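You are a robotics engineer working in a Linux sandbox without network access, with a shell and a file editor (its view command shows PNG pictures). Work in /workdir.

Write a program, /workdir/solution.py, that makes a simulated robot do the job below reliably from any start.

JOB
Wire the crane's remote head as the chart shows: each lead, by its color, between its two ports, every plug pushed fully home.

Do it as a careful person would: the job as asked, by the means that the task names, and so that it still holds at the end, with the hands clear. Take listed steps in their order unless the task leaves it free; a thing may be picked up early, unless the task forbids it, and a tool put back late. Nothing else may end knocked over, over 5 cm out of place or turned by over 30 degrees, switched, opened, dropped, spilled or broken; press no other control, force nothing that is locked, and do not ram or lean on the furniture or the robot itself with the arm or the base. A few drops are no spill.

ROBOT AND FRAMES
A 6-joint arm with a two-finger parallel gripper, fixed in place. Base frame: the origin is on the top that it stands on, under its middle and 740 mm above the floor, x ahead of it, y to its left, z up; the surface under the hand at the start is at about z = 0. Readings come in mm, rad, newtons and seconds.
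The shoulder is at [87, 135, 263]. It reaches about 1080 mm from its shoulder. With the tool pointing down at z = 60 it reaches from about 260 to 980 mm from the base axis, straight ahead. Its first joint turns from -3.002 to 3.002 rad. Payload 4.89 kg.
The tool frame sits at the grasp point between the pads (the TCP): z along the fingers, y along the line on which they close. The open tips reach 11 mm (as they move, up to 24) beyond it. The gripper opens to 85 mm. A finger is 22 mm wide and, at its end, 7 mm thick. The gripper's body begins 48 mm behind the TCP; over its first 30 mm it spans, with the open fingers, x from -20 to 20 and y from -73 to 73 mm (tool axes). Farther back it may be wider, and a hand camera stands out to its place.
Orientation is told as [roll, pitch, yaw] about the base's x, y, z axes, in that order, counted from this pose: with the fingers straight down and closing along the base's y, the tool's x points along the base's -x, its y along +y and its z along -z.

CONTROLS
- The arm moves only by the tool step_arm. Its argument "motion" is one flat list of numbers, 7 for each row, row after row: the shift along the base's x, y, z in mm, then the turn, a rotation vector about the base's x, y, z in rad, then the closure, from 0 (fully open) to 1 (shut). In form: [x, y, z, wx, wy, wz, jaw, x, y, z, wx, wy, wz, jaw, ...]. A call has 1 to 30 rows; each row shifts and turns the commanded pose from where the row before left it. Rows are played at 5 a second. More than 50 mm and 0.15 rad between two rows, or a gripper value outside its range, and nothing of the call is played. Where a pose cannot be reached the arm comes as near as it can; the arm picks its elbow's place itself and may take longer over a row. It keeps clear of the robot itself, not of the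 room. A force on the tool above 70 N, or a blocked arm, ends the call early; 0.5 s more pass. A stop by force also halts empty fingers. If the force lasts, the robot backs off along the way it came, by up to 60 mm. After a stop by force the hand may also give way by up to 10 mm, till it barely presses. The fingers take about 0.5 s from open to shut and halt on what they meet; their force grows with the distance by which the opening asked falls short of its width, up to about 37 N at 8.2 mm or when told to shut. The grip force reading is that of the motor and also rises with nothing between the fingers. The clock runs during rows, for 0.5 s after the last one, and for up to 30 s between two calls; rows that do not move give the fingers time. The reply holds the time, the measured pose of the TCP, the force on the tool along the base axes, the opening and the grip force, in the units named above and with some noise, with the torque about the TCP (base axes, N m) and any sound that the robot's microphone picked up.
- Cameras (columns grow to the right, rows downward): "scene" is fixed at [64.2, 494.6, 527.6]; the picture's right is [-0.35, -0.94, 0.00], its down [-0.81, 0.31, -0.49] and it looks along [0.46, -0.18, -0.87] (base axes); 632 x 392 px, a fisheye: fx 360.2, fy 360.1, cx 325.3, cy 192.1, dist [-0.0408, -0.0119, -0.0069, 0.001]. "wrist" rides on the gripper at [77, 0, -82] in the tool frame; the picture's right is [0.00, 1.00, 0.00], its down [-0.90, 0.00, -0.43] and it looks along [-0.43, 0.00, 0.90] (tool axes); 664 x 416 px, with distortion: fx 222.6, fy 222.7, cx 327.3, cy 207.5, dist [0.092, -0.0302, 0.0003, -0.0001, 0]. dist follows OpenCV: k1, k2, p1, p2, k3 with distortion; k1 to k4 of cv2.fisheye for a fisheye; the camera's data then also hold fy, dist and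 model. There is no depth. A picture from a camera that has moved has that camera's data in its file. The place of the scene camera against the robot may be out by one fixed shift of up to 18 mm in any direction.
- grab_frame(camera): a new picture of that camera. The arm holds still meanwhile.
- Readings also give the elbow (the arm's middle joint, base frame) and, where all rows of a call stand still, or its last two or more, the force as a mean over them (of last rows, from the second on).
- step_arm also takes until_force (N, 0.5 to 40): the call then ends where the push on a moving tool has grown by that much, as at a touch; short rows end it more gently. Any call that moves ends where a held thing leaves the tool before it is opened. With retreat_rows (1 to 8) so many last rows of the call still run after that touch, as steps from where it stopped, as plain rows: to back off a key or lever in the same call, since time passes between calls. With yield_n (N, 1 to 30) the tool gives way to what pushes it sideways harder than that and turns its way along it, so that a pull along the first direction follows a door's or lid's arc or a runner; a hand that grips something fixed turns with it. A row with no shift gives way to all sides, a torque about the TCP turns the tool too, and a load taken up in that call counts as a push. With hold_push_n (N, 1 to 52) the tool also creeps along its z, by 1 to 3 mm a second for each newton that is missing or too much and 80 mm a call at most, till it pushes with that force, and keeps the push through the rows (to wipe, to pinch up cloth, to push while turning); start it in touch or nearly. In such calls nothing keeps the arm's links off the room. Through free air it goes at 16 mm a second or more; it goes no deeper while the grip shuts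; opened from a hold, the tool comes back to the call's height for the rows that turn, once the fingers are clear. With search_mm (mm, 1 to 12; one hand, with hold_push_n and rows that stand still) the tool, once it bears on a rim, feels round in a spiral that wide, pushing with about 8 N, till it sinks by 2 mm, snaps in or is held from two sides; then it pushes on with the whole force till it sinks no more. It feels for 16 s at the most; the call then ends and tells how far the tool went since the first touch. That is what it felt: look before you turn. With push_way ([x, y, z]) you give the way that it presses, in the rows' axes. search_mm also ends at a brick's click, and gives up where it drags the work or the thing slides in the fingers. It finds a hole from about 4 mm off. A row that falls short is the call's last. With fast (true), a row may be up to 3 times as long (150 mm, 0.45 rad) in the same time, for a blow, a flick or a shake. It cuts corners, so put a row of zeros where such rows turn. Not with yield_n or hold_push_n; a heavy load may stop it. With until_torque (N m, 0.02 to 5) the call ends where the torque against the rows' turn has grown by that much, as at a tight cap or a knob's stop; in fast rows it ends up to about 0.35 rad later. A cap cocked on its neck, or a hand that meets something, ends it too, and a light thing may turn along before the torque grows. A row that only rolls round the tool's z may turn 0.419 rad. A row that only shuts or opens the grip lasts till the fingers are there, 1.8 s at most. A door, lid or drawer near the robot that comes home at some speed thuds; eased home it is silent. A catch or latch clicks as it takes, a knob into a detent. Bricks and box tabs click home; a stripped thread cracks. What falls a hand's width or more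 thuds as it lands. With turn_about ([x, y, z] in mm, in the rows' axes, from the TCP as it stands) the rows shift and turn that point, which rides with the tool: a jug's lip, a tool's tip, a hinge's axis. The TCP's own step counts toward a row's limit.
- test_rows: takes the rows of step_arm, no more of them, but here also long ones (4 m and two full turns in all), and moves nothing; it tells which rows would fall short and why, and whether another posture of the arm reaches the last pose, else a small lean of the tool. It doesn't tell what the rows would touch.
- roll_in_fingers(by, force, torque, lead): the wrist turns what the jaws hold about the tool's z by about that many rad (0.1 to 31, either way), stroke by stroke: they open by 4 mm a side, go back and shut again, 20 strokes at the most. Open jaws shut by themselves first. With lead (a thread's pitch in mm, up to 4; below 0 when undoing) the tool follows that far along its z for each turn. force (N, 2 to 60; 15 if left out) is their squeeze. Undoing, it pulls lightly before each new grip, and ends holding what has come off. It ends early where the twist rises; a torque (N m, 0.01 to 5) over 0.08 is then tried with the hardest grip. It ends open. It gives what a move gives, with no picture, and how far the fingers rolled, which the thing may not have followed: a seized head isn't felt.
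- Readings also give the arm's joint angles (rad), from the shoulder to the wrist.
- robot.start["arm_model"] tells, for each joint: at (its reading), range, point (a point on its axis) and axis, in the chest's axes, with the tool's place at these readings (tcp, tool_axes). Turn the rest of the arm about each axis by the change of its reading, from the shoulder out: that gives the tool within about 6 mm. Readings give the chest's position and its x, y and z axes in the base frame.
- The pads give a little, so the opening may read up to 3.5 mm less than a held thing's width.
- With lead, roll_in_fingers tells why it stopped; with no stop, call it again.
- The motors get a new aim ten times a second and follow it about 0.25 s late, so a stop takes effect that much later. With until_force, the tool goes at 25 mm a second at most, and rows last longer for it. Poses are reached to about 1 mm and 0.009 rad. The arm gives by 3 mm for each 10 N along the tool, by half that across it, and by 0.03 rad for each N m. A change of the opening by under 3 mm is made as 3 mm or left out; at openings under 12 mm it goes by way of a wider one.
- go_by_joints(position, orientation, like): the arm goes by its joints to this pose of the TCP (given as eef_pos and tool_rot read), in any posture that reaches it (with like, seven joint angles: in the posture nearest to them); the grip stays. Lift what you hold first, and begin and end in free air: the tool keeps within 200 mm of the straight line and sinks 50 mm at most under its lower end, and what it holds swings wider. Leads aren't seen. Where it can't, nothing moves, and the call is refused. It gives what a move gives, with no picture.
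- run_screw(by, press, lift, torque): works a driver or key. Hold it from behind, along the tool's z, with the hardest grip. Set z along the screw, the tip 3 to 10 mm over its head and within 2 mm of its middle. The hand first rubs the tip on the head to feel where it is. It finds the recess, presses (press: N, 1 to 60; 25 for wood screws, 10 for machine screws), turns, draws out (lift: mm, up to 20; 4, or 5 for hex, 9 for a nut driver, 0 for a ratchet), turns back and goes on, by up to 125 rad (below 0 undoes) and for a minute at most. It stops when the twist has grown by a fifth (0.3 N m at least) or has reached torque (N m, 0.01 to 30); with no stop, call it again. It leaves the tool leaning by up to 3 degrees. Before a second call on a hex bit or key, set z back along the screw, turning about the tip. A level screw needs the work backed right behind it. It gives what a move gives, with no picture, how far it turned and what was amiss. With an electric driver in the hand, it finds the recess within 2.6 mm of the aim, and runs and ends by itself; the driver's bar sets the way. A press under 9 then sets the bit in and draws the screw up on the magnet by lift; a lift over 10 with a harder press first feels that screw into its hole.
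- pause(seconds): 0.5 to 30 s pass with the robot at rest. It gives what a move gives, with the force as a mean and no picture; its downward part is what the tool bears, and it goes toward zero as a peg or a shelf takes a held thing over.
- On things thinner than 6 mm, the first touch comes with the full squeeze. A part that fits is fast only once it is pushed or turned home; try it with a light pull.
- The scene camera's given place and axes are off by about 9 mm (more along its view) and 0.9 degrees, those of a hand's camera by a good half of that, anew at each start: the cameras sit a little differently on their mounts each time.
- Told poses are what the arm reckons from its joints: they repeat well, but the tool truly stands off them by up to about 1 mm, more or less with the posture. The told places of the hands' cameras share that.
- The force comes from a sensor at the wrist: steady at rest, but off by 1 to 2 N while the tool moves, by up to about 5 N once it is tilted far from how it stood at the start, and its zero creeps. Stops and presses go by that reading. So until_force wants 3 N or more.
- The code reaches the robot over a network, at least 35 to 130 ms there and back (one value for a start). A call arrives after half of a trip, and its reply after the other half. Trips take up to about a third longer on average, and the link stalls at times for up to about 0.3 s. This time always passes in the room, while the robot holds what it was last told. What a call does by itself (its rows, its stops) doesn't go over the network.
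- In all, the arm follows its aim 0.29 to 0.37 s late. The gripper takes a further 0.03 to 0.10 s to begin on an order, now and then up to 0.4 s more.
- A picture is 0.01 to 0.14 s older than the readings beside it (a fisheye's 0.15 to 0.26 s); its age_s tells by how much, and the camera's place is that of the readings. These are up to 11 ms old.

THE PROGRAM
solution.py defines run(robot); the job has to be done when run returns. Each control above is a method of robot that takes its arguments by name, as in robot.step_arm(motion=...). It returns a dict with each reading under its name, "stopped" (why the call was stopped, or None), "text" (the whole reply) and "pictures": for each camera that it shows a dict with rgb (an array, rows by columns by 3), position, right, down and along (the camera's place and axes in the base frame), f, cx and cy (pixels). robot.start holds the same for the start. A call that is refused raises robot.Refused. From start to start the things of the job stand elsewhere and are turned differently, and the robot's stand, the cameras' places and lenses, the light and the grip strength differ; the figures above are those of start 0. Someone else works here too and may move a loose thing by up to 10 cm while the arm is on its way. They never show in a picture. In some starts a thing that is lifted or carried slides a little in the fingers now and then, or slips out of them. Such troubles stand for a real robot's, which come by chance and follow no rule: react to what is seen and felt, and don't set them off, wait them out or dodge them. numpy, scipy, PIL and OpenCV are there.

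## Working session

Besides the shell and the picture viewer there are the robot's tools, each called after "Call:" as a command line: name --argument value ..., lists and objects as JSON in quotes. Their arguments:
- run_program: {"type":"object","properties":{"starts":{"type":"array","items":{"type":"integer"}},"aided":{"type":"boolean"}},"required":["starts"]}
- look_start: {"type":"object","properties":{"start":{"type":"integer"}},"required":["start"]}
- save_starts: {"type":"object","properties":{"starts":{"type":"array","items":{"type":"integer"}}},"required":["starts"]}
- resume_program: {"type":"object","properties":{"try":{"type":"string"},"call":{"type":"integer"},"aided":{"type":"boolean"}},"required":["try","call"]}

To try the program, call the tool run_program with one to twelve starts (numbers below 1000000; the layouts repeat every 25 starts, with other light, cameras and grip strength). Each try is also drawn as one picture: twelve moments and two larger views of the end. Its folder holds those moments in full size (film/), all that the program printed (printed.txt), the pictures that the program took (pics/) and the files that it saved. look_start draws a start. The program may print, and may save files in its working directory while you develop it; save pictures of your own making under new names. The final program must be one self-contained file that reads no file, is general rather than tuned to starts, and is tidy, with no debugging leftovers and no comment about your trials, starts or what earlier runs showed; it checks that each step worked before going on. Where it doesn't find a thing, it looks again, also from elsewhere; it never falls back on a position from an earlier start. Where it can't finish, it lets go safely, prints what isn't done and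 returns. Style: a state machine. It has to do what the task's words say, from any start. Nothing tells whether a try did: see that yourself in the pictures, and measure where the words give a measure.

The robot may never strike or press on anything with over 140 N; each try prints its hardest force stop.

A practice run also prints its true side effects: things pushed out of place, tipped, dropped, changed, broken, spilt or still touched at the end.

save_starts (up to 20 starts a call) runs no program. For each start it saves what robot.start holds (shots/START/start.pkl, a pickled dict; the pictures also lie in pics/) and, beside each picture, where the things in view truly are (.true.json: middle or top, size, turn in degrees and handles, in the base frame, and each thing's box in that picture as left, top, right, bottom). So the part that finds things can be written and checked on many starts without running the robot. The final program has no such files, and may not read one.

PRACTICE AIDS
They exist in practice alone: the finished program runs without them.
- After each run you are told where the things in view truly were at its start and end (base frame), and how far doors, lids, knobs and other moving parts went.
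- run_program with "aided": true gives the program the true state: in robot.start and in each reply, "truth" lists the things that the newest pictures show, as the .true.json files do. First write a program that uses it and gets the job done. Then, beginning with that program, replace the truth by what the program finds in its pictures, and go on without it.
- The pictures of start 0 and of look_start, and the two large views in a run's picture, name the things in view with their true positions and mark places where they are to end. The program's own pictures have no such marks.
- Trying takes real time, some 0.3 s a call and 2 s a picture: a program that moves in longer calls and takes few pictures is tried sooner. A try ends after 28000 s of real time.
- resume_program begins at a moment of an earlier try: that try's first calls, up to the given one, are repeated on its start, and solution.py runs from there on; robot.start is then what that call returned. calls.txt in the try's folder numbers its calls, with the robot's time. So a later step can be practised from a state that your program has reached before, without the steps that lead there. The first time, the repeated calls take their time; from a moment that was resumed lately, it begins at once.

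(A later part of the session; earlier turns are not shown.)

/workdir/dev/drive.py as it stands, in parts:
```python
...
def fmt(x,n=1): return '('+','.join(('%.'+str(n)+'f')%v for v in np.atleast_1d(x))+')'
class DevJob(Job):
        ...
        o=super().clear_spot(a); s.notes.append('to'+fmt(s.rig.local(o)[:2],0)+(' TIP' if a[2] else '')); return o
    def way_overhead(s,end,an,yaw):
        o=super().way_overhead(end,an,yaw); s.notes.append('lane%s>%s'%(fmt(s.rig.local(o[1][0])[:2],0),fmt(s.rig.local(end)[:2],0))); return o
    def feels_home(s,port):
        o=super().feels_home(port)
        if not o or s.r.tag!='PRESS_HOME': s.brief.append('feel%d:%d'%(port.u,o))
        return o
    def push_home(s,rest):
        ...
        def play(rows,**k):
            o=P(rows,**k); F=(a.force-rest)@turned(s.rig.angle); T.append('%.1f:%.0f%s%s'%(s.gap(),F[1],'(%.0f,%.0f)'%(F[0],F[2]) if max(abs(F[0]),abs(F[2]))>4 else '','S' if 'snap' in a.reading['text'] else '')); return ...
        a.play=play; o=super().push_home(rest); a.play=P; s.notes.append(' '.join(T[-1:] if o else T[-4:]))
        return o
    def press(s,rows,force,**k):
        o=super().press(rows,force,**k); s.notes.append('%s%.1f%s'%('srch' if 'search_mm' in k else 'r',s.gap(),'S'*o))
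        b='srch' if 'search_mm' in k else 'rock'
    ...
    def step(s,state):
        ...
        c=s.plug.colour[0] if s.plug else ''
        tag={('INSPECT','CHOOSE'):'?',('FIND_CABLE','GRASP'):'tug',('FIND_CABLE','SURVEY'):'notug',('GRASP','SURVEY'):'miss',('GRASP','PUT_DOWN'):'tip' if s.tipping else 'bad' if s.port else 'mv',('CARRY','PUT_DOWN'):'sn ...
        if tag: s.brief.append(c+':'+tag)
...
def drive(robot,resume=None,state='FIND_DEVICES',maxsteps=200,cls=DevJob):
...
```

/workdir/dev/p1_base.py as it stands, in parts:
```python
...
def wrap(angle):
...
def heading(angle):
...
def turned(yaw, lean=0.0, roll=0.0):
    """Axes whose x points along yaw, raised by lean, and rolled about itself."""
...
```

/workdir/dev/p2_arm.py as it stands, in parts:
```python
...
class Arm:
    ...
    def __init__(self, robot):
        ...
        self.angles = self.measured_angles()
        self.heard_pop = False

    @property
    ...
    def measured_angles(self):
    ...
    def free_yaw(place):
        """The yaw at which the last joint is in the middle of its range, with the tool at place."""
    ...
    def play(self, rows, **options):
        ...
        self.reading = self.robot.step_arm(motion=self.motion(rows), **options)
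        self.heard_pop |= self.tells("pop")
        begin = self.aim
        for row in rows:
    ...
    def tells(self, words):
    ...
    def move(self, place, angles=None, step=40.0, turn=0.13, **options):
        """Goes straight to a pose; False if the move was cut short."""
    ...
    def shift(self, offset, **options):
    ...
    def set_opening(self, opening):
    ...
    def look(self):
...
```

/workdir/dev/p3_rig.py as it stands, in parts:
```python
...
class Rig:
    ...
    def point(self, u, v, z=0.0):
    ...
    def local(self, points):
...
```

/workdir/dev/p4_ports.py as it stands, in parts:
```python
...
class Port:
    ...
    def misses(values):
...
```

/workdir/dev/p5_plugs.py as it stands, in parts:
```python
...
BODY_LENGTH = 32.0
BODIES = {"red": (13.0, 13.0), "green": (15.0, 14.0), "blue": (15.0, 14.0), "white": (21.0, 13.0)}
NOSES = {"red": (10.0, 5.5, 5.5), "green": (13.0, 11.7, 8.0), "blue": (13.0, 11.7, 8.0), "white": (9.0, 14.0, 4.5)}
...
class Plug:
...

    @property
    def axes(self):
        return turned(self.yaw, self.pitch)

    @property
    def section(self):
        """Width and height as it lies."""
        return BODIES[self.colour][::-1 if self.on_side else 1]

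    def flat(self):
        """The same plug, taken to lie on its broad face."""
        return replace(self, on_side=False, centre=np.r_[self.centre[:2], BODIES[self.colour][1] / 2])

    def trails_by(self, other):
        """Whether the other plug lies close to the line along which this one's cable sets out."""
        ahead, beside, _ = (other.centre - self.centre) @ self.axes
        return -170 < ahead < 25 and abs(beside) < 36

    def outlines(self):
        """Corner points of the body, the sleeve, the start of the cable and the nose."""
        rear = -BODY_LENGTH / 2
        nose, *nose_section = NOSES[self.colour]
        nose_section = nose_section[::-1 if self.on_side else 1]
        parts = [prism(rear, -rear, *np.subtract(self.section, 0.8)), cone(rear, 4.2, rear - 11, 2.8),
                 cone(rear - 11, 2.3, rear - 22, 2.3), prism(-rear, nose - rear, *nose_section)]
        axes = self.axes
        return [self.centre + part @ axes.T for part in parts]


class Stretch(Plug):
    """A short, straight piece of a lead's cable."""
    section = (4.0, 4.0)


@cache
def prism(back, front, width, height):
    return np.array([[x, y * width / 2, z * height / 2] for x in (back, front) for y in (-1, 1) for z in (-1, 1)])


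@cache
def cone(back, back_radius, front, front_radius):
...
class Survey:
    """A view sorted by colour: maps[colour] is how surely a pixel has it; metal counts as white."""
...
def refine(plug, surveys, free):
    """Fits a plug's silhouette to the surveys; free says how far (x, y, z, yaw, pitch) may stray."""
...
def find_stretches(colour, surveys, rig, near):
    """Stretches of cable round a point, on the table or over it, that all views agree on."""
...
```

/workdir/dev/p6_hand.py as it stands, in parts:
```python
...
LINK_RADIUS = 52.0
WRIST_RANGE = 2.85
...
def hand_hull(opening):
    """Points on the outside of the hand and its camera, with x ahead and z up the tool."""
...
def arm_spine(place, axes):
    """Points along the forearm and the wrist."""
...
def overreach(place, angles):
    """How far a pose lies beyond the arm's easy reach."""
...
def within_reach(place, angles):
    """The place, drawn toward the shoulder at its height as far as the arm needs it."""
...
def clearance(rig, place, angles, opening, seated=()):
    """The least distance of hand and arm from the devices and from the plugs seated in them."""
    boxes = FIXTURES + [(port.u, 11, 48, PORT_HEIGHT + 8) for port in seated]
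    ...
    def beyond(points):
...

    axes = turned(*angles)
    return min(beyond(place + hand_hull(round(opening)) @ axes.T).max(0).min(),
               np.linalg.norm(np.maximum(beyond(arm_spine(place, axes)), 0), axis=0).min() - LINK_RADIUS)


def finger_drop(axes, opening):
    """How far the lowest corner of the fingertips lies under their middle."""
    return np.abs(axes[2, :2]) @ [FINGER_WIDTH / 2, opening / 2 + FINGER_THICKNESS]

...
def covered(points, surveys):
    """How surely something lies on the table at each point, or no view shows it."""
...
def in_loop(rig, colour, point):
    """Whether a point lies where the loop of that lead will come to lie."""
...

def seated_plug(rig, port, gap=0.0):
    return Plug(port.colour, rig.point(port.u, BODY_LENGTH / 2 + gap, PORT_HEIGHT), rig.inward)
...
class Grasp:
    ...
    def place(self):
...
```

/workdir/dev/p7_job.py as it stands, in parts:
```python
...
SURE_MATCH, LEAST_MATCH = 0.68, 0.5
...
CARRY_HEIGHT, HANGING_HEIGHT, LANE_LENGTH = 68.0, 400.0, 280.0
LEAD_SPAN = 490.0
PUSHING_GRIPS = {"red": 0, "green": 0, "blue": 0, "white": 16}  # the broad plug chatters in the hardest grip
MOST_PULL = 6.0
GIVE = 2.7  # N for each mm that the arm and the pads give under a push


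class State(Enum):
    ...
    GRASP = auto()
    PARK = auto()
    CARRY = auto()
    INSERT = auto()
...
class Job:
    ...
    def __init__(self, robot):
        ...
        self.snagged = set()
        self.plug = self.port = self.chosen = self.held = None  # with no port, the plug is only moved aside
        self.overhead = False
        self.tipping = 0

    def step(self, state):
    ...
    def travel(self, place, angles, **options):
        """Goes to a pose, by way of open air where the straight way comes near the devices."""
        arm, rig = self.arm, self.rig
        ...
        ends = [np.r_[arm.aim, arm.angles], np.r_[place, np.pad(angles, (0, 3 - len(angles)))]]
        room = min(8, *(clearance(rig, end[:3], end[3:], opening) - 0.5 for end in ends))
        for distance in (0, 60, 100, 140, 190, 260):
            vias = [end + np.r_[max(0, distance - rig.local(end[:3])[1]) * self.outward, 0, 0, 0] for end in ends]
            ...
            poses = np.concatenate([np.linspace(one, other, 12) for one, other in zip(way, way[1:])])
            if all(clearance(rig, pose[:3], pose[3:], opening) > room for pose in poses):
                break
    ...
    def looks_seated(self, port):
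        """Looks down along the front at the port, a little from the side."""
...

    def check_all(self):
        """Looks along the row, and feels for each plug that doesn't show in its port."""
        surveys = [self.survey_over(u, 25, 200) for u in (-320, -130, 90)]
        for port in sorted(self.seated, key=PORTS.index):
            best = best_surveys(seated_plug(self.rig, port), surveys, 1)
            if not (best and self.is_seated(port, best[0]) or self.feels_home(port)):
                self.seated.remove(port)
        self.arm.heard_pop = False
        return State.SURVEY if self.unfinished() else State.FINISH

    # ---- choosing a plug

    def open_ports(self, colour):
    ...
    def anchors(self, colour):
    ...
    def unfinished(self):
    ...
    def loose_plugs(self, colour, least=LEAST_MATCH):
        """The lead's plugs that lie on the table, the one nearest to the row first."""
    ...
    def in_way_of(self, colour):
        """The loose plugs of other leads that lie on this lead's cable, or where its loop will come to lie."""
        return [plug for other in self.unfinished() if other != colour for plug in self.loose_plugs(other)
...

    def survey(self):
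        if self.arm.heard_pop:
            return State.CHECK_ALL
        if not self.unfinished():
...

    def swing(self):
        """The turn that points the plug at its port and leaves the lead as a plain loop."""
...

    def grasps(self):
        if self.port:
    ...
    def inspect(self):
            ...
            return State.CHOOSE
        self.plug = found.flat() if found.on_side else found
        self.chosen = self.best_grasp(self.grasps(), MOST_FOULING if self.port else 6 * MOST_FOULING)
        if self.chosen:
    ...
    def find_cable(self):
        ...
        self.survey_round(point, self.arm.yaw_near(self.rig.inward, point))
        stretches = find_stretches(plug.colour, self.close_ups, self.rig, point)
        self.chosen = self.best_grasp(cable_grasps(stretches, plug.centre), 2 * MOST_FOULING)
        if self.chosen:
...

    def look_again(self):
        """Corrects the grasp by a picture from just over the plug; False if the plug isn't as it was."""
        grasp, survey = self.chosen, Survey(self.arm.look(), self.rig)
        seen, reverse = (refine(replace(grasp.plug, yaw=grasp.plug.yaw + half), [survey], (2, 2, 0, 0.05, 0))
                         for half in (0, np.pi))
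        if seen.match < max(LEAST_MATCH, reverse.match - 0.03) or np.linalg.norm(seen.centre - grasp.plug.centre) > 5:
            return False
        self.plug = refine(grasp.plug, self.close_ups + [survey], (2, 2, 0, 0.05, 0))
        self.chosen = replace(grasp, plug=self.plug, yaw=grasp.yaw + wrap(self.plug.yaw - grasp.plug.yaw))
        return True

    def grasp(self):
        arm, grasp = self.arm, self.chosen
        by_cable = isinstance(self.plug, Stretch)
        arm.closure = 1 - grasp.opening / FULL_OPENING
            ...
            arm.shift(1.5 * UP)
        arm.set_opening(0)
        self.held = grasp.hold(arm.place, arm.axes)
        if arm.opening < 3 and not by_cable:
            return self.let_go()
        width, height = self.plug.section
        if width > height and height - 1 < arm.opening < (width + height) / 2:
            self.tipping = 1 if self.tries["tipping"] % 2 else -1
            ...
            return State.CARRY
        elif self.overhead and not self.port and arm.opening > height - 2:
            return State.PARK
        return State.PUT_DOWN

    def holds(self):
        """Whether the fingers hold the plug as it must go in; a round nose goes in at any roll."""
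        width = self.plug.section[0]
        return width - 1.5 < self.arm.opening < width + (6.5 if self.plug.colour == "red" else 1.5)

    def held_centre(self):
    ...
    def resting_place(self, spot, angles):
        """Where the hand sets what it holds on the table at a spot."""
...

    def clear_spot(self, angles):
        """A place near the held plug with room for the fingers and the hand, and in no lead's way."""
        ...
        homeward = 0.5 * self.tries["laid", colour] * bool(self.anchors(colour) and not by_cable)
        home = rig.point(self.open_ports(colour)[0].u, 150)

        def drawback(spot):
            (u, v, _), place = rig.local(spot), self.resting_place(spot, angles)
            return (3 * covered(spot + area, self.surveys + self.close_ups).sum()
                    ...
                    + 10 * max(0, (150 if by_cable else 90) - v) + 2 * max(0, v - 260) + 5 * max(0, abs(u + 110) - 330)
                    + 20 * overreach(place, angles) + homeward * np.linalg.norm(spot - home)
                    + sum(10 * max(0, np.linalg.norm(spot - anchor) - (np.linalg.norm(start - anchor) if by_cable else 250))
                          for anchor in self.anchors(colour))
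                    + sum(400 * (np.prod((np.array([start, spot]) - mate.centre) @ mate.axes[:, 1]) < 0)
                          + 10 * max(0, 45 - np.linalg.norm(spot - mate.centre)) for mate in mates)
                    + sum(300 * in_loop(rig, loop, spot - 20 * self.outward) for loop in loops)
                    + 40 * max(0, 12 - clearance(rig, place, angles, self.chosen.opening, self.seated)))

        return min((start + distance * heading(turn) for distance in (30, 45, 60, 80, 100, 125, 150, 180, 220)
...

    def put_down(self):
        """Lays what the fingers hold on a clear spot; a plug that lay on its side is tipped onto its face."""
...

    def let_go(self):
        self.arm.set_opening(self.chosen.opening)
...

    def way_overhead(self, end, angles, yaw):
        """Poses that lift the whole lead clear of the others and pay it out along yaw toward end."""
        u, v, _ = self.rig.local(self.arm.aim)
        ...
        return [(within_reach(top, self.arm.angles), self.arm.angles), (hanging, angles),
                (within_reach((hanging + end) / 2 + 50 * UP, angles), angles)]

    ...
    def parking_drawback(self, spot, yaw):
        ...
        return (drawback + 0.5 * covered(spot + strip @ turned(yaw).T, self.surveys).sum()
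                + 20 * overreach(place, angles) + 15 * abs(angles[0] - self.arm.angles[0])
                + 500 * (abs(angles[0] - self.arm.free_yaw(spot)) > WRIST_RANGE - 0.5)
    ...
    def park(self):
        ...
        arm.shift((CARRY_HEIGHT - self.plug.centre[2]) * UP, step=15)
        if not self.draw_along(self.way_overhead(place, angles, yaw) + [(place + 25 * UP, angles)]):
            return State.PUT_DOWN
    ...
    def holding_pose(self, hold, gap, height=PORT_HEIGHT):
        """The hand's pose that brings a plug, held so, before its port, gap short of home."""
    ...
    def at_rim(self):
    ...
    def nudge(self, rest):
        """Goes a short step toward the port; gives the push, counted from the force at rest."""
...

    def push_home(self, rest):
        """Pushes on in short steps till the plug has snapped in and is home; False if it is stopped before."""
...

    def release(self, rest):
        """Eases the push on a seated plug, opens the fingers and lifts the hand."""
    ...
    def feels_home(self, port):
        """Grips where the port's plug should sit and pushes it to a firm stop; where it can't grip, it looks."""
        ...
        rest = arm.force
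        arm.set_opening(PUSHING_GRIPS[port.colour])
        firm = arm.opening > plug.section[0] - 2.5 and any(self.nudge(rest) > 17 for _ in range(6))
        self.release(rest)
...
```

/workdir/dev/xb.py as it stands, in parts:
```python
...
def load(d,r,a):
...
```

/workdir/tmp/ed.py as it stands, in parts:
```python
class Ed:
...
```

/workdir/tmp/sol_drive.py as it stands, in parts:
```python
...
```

```bash
cd /workdir && cp -r dev old/dev040 && cat > tmp/e1.py <<'E'
from tmp.ed import Ed
e=Ed('dev/p2_arm.py')
e.sub('        self.heard_pop = False\n','        self.heard = set()  # a plug snaps as it goes home and pops as it comes out\n')
e.sub('        self.heard_pop |= self.tells("pop")\n','        self.heard.update(filter(self.tells, ("snap", "pop")))\n')
e.save()

e=Ed('dev/p5_plugs.py')
e.rep('    def trails_by(','    def outlines(','')
e.save()

e=Ed('dev/p6_hand.py')
e.sub('''def seated_plug(rig, port, gap=0.0):''','''def in_bight(ends, point):
    """Whether a point lies within the bend of a lead whose plugs lie side by side."""
    if len(ends) < 2 or np.linalg.norm(ends[0].centre - ends[1].centre) > 80:
        return False
    yaw = ends[0].yaw + wrap(ends[1].yaw - ends[0].yaw) / 2
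    ahead, beside, _ = (point - (ends[0].centre + ends[1].centre) / 2) @ turned(yaw)
    return -175 < ahead < 0 and abs(beside) < 52


def seated_plug(rig, port, gap=0.0):''')
e.save()

e=Ed('dev/p7_job.py')
e.sub('PUSHING_GRIPS = {"red": 0, "green": 0, "blue": 0, "white": 16}  # the broad plug chatters in the hardest grip\n',
      'BROAD_GRIP = 27.0  # N; the broad plug chatters in a harder grip\n')
e.sub('GIVE = 2.7  # N for each mm that the arm and the pads give under a push\n',
      'GIVE = 2.7  # N for each mm that the arm and the pads give under a push\nSQUEEZE, SQUEEZE_TRAVEL = 4.5, 8.2  # N for each mm that the fingers are asked past a thing, up to that many mm\n')
e.sub('    PARK = auto()\n','    TIP = auto()\n    PARK = auto()\n')
e.sub('''        self.overhead = False
        self.tipping = 0
''','''        self.overhead = False
''')
e.sub('self.plug = self.port = self.chosen = self.held = None  # with no port, the plug is only moved aside',
      'self.plug = self.port = None  # with no port, the plug is only moved aside\n        self.seen = self.chosen = self.held = None')
e.rep('    def check_all(self):','    # ---- choosing a plug','''    def check_all(self):
        """Looks at each port that was filled, and feels for any plug that doesn't show in it."""
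        self.arm.heard.discard("pop")
        self.seated = {port for port in PORTS
                       if port in self.seated and (self.looks_seated(port) or self.feels_home(port))}
        return State.SURVEY if self.unfinished() else State.FINISH

''')
e.rep('''        """The loose plugs of other leads that lie on this''','    def survey(self)','''        """The loose plugs of other leads that lie in this lead's bend, or where its loop will come to lie."""
        return [plug for other in self.unfinished() if other != colour for plug in self.loose_plugs(other)
                if in_loop(self.rig, colour, plug.centre) or in_bight(self.loose_plugs(colour), plug.centre)]

''')
e.sub('        if self.arm.heard_pop:\n','        if "pop" in self.arm.heard:\n')
e.rep('    def swing(self):','    def grasps(self)','''    def loop_side(self):
        """To which side along the row the lead must bend from its seated plug; 0 if it has none."""
        return sum(np.sign(self.open_ports(port.colour)[0].u - port.u)
                   for port in self.seated if port.colour == self.plug.colour)

    def swing(self):
        """The turn that points the plug at its port and leaves the lead as a plain loop."""
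        bias = self.loop_side() * np.radians(60)
        return wrap(self.rig.inward - self.plug.yaw + bias) - bias

''')
e.sub('        self.plug = found.flat() if found.on_side else found\n','        self.seen, self.plug = found, found.flat() if found.on_side else found\n')
e.sub('''        stretches = find_stretches(plug.colour, self.close_ups, self.rig, point)
''','''        stretches = [stretch for stretch in find_stretches(plug.colour, self.close_ups, self.rig, point)
                     if stretch.centre[2] < 15
                     or all(np.linalg.norm(stretch.centre - anchor) > 150 for anchor in self.anchors(plug.colour))]
''')
e.rep('    def look_again(self):','    def grasp(self):','''    def look_again(self):
        """Corrects the grasp by a picture from just over the plug; False if the plug isn't as it was."""
        grasp, survey = self.chosen, Survey(self.arm.look(), self.rig)
        seen, reverse = (refine(replace(self.seen, yaw=self.seen.yaw + half), [survey], (2, 2, 0, 0.05, 0))
                         for half in (0, np.pi))
        if seen.match < max(LEAST_MATCH, reverse.match - 0.03) or np.linalg.norm(seen.centre - self.seen.centre) > 5:
            self.tries["doubts"] += 1
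            return self.tries["doubts"] % 3 == 0
        if not seen.on_side:
            self.plug = refine(grasp.plug, self.close_ups + [survey], (2, 2, 0, 0.05, 0))
            self.chosen = replace(grasp, plug=self.plug, yaw=grasp.yaw + wrap(self.plug.yaw - grasp.plug.yaw))
        return True

''')
e.rep('        if width > height and height - 1 <','    def holds(self)','''        if self.overhead and not self.port and arm.opening > height - 2:
            return State.PARK
        if width > height and height - 1 < arm.opening < (width + height) / 2:
            return State.TIP
        if self.port and arm.place[2] < grasp.place[2] + 4 and self.holds():
            return State.CARRY
        return State.PUT_DOWN

''')
e.sub('''                    + sum(10 * max(0, np.linalg.norm(spot - anchor) - (np.linalg.norm(start - anchor) if by_cable else 250))
                          for anchor in self.anchors(colour))
''','''                    + sum(50 * max(0, np.linalg.norm(spot - anchor) - slack) for anchor, slack in tethers)
''')
e.sub('''        home = rig.point(self.open_ports(colour)[0].u, 150)
''','''        home = rig.point(self.open_ports(colour)[0].u, 150)
        tethers = [(anchor, max(150, np.linalg.norm(start - anchor)) if by_cable else 250)
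                   for anchor in self.anchors(colour)]
''')
e.rep('    def put_down(self):','    def let_go(self)','''    def laying_angles(self, yaw, roll=0.0):
        """The hand's angles for laying the plug down, turned toward yaw as far as the wrist allows."""
        middle = self.arm.free_yaw(self.arm.place)
        return np.clip(yaw, middle - WRIST_RANGE, middle + WRIST_RANGE), self.held.lean, roll

    def lay(self, spot, angles, height):
        """Carries what the fingers hold at a height over the table, and sets it on a spot."""
        arm = self.arm
        self.tries["laid", self.plug.colour] += 1
        arm.closure = 1.0
        arm.shift(max(0, height + 25 - arm.place[2]) * UP + 3 * self.outward, step=6)
        self.travel(self.resting_place(spot, angles) + height * UP, angles, step=10, until_force=MOST_PULL)
        arm.move(self.resting_place(self.held_centre(), arm.angles), step=4, until_force=6)

    def put_down(self):
        """Lays what the fingers hold on a clear spot; the plug of a begun lead is turned toward its port."""
        arm, by_cable = self.arm, isinstance(self.plug, Stretch)
        if not self.port:
            self.misses[self.chosen.kind] -= 1
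        if arm.opening > 3 or by_cable:
            yaw = arm.angles[0]
            if self.anchors(self.plug.colour) and not by_cable:
                yaw += np.clip(self.held.yaw + self.swing() - yaw, -0.8, 0.8)
            angles = self.laying_angles(yaw)
            self.lay(self.clear_spot(angles), angles, 18 if arm.place[2] < 45 else 55)
        return self.let_go()

    def drawn_out(self, angles):
        """A clear spot for the held plug, so far out from its seated mate that the lead lies open."""
        anchor = self.anchors(self.plug.colour)[0] * [1, 1, 0]
        area = np.stack(np.meshgrid(*[np.arange(-36, 37, 3)] * 2, [3]), -1).reshape(-1, 3)
        turns = np.radians(np.arange(-40, 41, 10))

        def spot(turn):
            return anchor + DRAWN_SPAN * heading(self.rig.inward + np.pi + turn)

        return spot(min(turns, key=lambda turn: covered(spot(turn) + area, self.surveys).sum() + 40 * abs(turn)
                        + 20 * overreach(self.resting_place(spot(turn), angles), angles)))

    def tip(self):
        """Rolls a plug that lay on its side onto a face; a begun lead is drawn out, lest its twist roll it back."""
        arm, side = self.arm, self.loop_side()
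        self.misses[self.chosen.kind] -= 1
        self.tries["tips"] += 1
        roll = np.radians(55) * (-1) ** self.tries["tips"]
        angles = self.laying_angles(self.held.yaw + (self.swing() + side * 0.75 * np.pi) * abs(side), roll)
        self.lay(self.drawn_out(angles) if side else self.clear_spot(angles), angles, 55)
        arm.set_opening(arm.opening + 8)
        arm.shift(35 * arm.axes[:, 2], step=5)
        return self.let_go()

''')
e.sub('LEAD_SPAN = 490.0\n','LEAD_SPAN, DRAWN_SPAN = 490.0, 340.0\n')
e.sub('''    def way_overhead(self, end, angles, yaw):
        """Poses that lift the whole lead clear of the others and pay it out along yaw toward end."""''','''    def way_overhead(self, end, angles, yaw, bulge=0.0):
        """Poses that lift the whole lead clear of the others and pay it out along yaw toward end."""''')
e.sub('(within_reach((hanging + end) / 2 + 50 * UP, angles), angles)]','(within_reach((hanging + end) / 2 + 50 * UP + bulge * self.outward, angles), angles)]')
e.sub('self.way_overhead(place, angles, yaw) + [(place','self.way_overhead(place, angles, yaw, 110) + [(place')
e.rep('    def push_home(self, rest):','    def release(self, rest)','''    @property
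    def snapped(self):
        return "snap" in self.arm.heard

    def grip_to_push(self, colour):
        excess = self.arm.reading["grip_force"] - BROAD_GRIP
        if colour == "white" and excess > 0:
            self.arm.set_opening(BODIES[colour][0] - SQUEEZE_TRAVEL + excess / SQUEEZE)

    def push_home(self, rest):
        """Pushes on in short steps till the plug has snapped in and is home, or is stopped before."""
        for _ in range(14):
            before = self.gap()
            push = self.nudge(rest)
            on_rim = before - self.gap() < 0.55 and self.at_rim()
            if push > 19 or push > 9 and (self.snapped or on_rim) or self.gap() < -3:
                break

    def press(self, rows, force, **options):
        """Plays rows under a steady push toward the port."""
        arm = self.arm
        arm.play(rows, hold_push_n=force, push_way=(-self.outward).tolist(), **options)
        arm.aim, arm.aim_axes, arm.angles = arm.place, arm.axes, arm.measured_angles()

    def rock(self):
        """Rocks a wedged plug up and down about its tip, pushing all the while."""
        self.arm.set_opening(0)
        for way in (1, -1, -1, 1) * 3:
            if self.snapped or self.gap() < -7:
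                break
            tip = self.held_centre() - (BODY_LENGTH / 2 + NOSES[self.port.colour][0]) * self.outward
            rows = [np.r_[0, 0, 0, way * np.radians(2) * heading(self.rig.angle)]] * 4
            self.press(rows, 18, turn_about=(tip - self.arm.place).tolist())
        if self.snapped:
            self.press(np.zeros((3, 6)), 15)

    def insert(self):
        """Pushes the plug in; feels round for the hole if it meets the rim, and rocks it if it wedges."""
        arm, gap = self.arm, NOSES[self.port.colour][0] + 4
        arm.move(*self.holding_pose(self.held, gap), step=10)
        arm.shift(seated_plug(self.rig, self.port, gap).centre - self.held_centre())
        self.grip_to_push(self.port.colour)
        arm.heard.discard("snap")
        rest = arm.force
        self.push_home(rest)
        if not self.snapped and self.at_rim():
            arm.move(arm.place + self.outward)
            self.press(np.zeros((3, 6)), 10, search_mm=5)
            if not self.snapped:
                self.push_home(rest)
        if not self.snapped and not self.at_rim():
            self.rock()
        if not self.snapped:
            arm.move(arm.place + 25 * self.outward, step=6)
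            return State.PUT_DOWN
        self.misses[self.chosen.kind] -= 1
        self.release(rest)
        return State.CHECK_PORT

''')
e.sub('''        arm.set_opening(PUSHING_GRIPS[port.colour])
''','''        arm.set_opening(0)
        self.grip_to_push(port.colour)
''')
e.save()

e=Ed('dev/drive.py')
e.sub("def way_overhead(s,end,an,yaw):\n        o=super().way_overhead(end,an,yaw)","def way_overhead(s,end,*a):\n        o=super().way_overhead(end,*a)")
e.sub("s.notes.append(' '.join(T[-1:] if o else T[-4:]))","s.notes.append(' '.join(T[-1:] if s.snapped else T[-4:]))")
e.sub("s.gap(),'S'*o))","s.gap(),'S'*s.snapped))")
e.sub("'tip' if s.tipping else 'bad' if s.port else 'mv',","'bad' if s.port else 'mv',('GRASP','TIP'):'tip',")
e.sub("    def way_overhead(","    def drawn_out(s,a):\n        o=super().drawn_out(a); s.notes.append('out'+fmt(s.rig.local(o)[:2],0)); return o\n    def way_overhead(")
e.save()
E
python -c "
import sys; sys.path.insert(0,'/workdir')
exec(open('tmp/e1.py').read())" && cat > solution.py <<'E'
import sys; sys.path.insert(0,"/workdir")
from dev.drive import *
def run(robot):
    drive(robot,resume=('040_start139',398),state='SURVEY',maxsteps=80)
E
python -c "import sys; sys.path.insert(0,'/workdir'); import dev.drive"
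```

```text
(no output)
```

Call:
resume_program --try "040_start139" --call 398

```text
start 139: the program ran to its end; ended at 1284 s after 342 calls; force stops 0; side effects: none; picture: runs/041_start139/film.png
truly, at the start (base frame, mm): red lead middle [393.0, -731.0, 3.0]; red plug middle [358.0, -622.0, 7.0], turned 31.0 degrees; red plug middle [313.0, -648.0, 7.0], turned 30.0 degrees; green lead middle [394.0, -804.0, 5.0]; green plug middle [481.0, -706.0, 7.0], turned -29.0 degrees; green plug middle [437.0, -679.0, 7.0], turned -32.0 degrees; blue lead middle [426.0, -487.0, 3.0]; blue plug middle [452.0, -615.0, 7.0], turned -180.0 degrees; blue plug middle [400.0, -615.0, 7.0], turned -180.0 degrees; white lead middle [346.0, -322.0, 3.0]; white plug middle [327.0, -435.0, 7.0], turned 157.0 degrees; white plug middle [279.0, -414.0, 7.0], turned 157.0 degrees
truly, at the end (base frame, mm): red lead middle [350.0, -802.0, 22.0]; red plug middle [241.0, -750.0, 40.0], turned 90.0 degrees; green lead middle [348.0, -596.0, 20.0]; green plug middle [239.0, -535.0, 40.0], turned 90.0 degrees; green plug middle [239.0, -690.0, 40.0], turned -90.0 degrees; blue lead middle [358.0, -554.0, 15.0]; blue plug middle [239.0, -630.0, 40.0], turned 90.0 degrees; blue plug middle [239.0, -475.0, 40.0], turned 90.0 degrees; white lead middle [349.0, -357.0, 21.0]; white plug middle [241.0, -415.0, 40.0], turned 90.0 degrees; white plug middle [241.0, -300.0, 40.0], turned 90.0 degrees
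b:tip b:? b:mv rock B hook g:tip hook rock G^ g:tip G | 8 {'blocked': 2, 'thud': 1}
```

```bash
cd /workdir && python tmp/lg.py 041_start139 | cut -c1-300; grep -E "blocked|thud" runs/041_start139/moves.txt | cut -c1-250; python tmp/top.py 041_start139:$(grep "SURVEY -> CHOOSE" runs/041_start139/log.txt | sed -E 's/^\[[0-9]+\|([0-9]+)\].*/\1/' | paste -sd,),-8
```

```text
[398|0] #3 B(-144,241,9) h-57 m0.72 p-6 >-215 {FL-33 b0 op30 sw57 f0 c154} Gw14.1 TIP out(-279,276)
[424|7] #10 B(-287,248,7) h-131 m0.72 >-215 {none of 224} #13 B(-288,248,7) h-131 m0.73 >aside {L25 b18 op30 f52 c32} Gw15.6 PUT_DOWN to(-215,147)
[455|17] #20 B(-215,149,10) h-88 m0.79 p-10 >-215 {FL-33 b0 op30 sw88 f0 c50} Gw15.2 C I 7.7:9(4,-4) 6.6:13(2,-5) 6.0:17 4.4:20 r3.7 r3.4 r2.7 r1.0S r1.1S ok seated?-215 True m0.62(2,1,0) trueNone
[498|25] #32 G(-188,202,7) h159 m0.85 >-155 HIGH {L0 b4 op30 sw-159 f0 c48} Gw14.1 TIP to(-153,250) TIP
[532|36] #43 G(-156,239,7) h159 m0.86 >-155 HIGH {L0 b4 op30 sw-159 f0 c74} Gw14.7 Clane(-369,269)>(-155,89) I 7.6:5 7.2:9 6.3:14 5.6:19 r4.7 r0.6S r0.2S ok 
[584|48] #51 G(-298,240,7) h-118 m0.85 >0 {FL-33 b0 op30 sw118 f0 c38} Gw14.1 TIP out(-155,356)
[610|55] #58 G(-133,273,10) h-60 m0.78 p-7 >0 {FL-33 b0 hi op30 sw60 f27 c168} Gw15.2 C I 0.9:11S ok 
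[647|63] PRESS_HOME  CHECK_ALL  FINISH 
606 TIP t 1081.4 11 {'until_force': 6.0} [555.5, -520.3, 87.3] [-0.858, 0.574, 1.452] F [0.0, -3.2, -3.2] w 14.1 43.5 q7 -2.642 stopped in row 9: the arm was blocked; the commanded pose is now the measured one []
607 TIP t 1083.4 15 {'until_force': 6} [558.6, -521.0, 100.3] [-0.862, 0.581, 1.449] F [-0.3, -3.3, -3.6] w 14.1 43.5 q7 -2.639 stopped in row 3: the arm was blocked (forearm on something outside); the commanded pose i []
608 TIP t 1084.7 2 {} [558.7, -521.0, 100.3] [-0.864, 0.581, 1.449] F [-0.4, -3.4, -3.3] w 22.9 0.0 q7 -2.637  ['mean force: [-0.37, -3.3, -3.35]', 'heard: thud']
```

View /workdir/tmp/g.png

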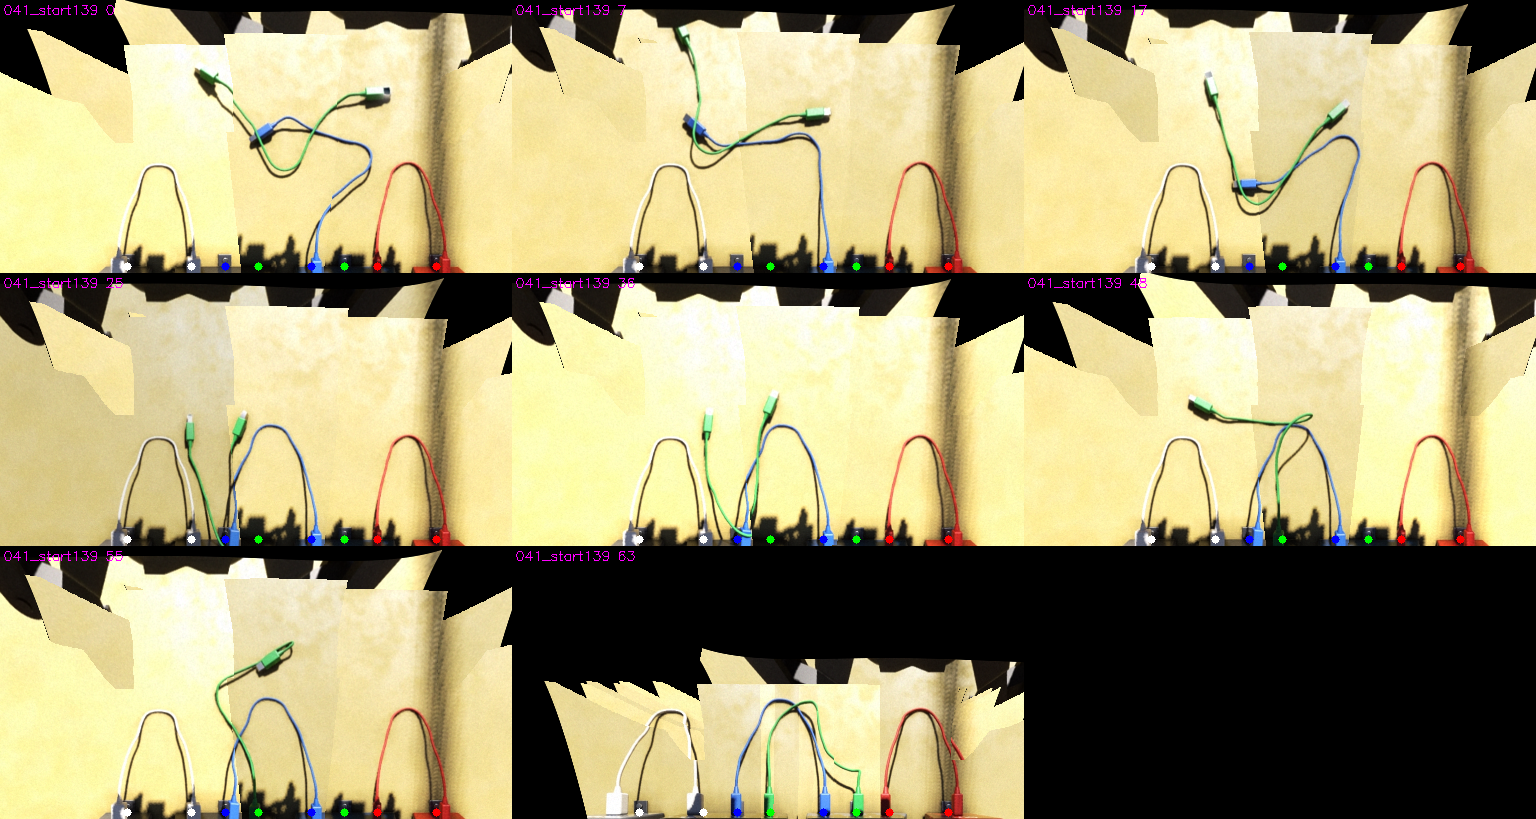

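```bash
cd /workdir && cat > tmp/e1.py <<'E'
from tmp.ed import Ed
e=Ed('dev/p6_hand.py')
e.sub('"""The least distance of hand and arm from the devices and from the plugs seated in them."""','"""The least distance of hand and arm from the devices and the plugs seated in them, and of the arm from the table."""')
e.rep('    axes = turned(*angles)\n    return min(beyond(place','\n\ndef finger_drop','''    axes = turned(*angles)
    spine = arm_spine(place, axes)
    return min(beyond(place + hand_hull(round(opening)) @ axes.T).max(0).min(),
               min(np.linalg.norm(np.maximum(beyond(spine), 0), axis=0).min(), spine[:, 2].min()) - LINK_RADIUS)
''')
e.save()
e=Ed('dev/p7_job.py')
e.sub('''        """Goes to a pose, by way of open air where the straight way comes near the devices."""''',
'''        """Goes to a pose, by way of open air where the straight way comes near the devices; False if it can't."""''')
e.sub('''        room = min(8, *(clearance(rig, end[:3], end[3:], opening) - 0.5 for end in ends))
''','''        rooms = [clearance(rig, end[:3], end[3:], opening) for end in ends]
        if rooms[1] < min(-5, rooms[0]):
            return False
''')
e.sub("opening) > room for pose in poses):","opening) > min(8.5, *rooms) - 0.5 for pose in poses):")
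e.sub('''                    + 20 * overreach(place, angles) + homeward * np.linalg.norm(spot - home)
''','''                    + self.strain(place, angles) + homeward * np.linalg.norm(spot - home)
''')
e.sub('''                    + sum(300 * in_loop(rig, loop, spot - 20 * self.outward) for loop in loops)
                    + 40 * max(0, 12 - clearance(rig, place, angles, self.chosen.opening, self.seated)))
''','''                    + sum(300 * in_loop(rig, loop, spot - 20 * self.outward) for loop in loops))
''')
e.sub('''    def clear_spot(self, angles):''','''    def strain(self, place, angles):
        """What speaks against a pose: that it is hard to reach, or tight."""
        room = clearance(self.rig, place, angles, self.chosen.opening, self.seated)
        return 20 * overreach(place, angles) + 40 * max(0, 12 - room)

    def clear_spot(self, angles):''')
e.sub("+ 20 * overreach(self.resting_place(spot(turn), angles), angles)))","+ self.strain(self.resting_place(spot(turn), angles), angles)))")
e.sub("                + 20 * overreach(place, angles) + 15 * abs(angles[0]","                + self.strain(place, angles) + 15 * abs(angles[0]")
e.rep('''        self.misses[self.chosen.kind] -= 1
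        self.tries["tips"] += 1''','    def let_go(self)','''        self.tries["tips"] += 1
        way = (-1) ** self.tries["tips"] * np.sign(np.cos(self.held.yaw - self.plug.yaw))
        yaw = self.held.yaw + (self.swing() + side * 0.75 * np.pi) * abs(side)
        for turn, roll in product((0.0, -0.6 * side or 0.6), (way * TIPPING_ROLL, -way * TIPPING_ROLL)):
            angles = self.laying_angles(yaw + turn, roll)
            spot = self.drawn_out(angles) if side else self.clear_spot(angles)
            if not self.strain(self.resting_place(spot, angles), angles):
                self.misses[self.chosen.kind] -= 1
                self.lay(spot, angles, 55)
                arm.set_opening(arm.opening + 8)
                arm.shift(35 * arm.axes[:, 2], step=5)
                return self.let_go()
        return State.PUT_DOWN

''')
e.sub('MOST_PULL = 6.0\n','MOST_PULL = 6.0\nTIPPING_ROLL = np.radians(55)\n')
e.save()
e=Ed('dev/drive.py')
e.sub("    def drawn_out(s,a):","    def travel(s,place,an,**k):\n        c=s.r.calls; o=super().travel(place,an,**k)\n        if not o and c==s.r.calls: s.brief.append('REFUSE')\n        return o\n    def drawn_out(s,a):")
e.sub("if not o or s.r.tag!='PRESS_HOME': s.brief","if not o or s.r.tag not in('PRESS_HOME',): s.brief")
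e.save()
E
python -c "
import sys; sys.path.insert(0,'/workdir')
exec(open('tmp/e1.py').read())" && cp tmp/sol_drive.py solution.py && python - <<'E'
import sys; sys.path.insert(0,'/workdir')
from dev.lib import *
o,a,m=pickle.load(open('/workdir/runs/041_start139/cal.pkl','rb')); rig=Rig(o,a)
print(clearance(rig,np.array([555.5,-520.3,87.3]),(1.452,-.574,-.858),14))
E
```

```text
-17.683899926845235
```

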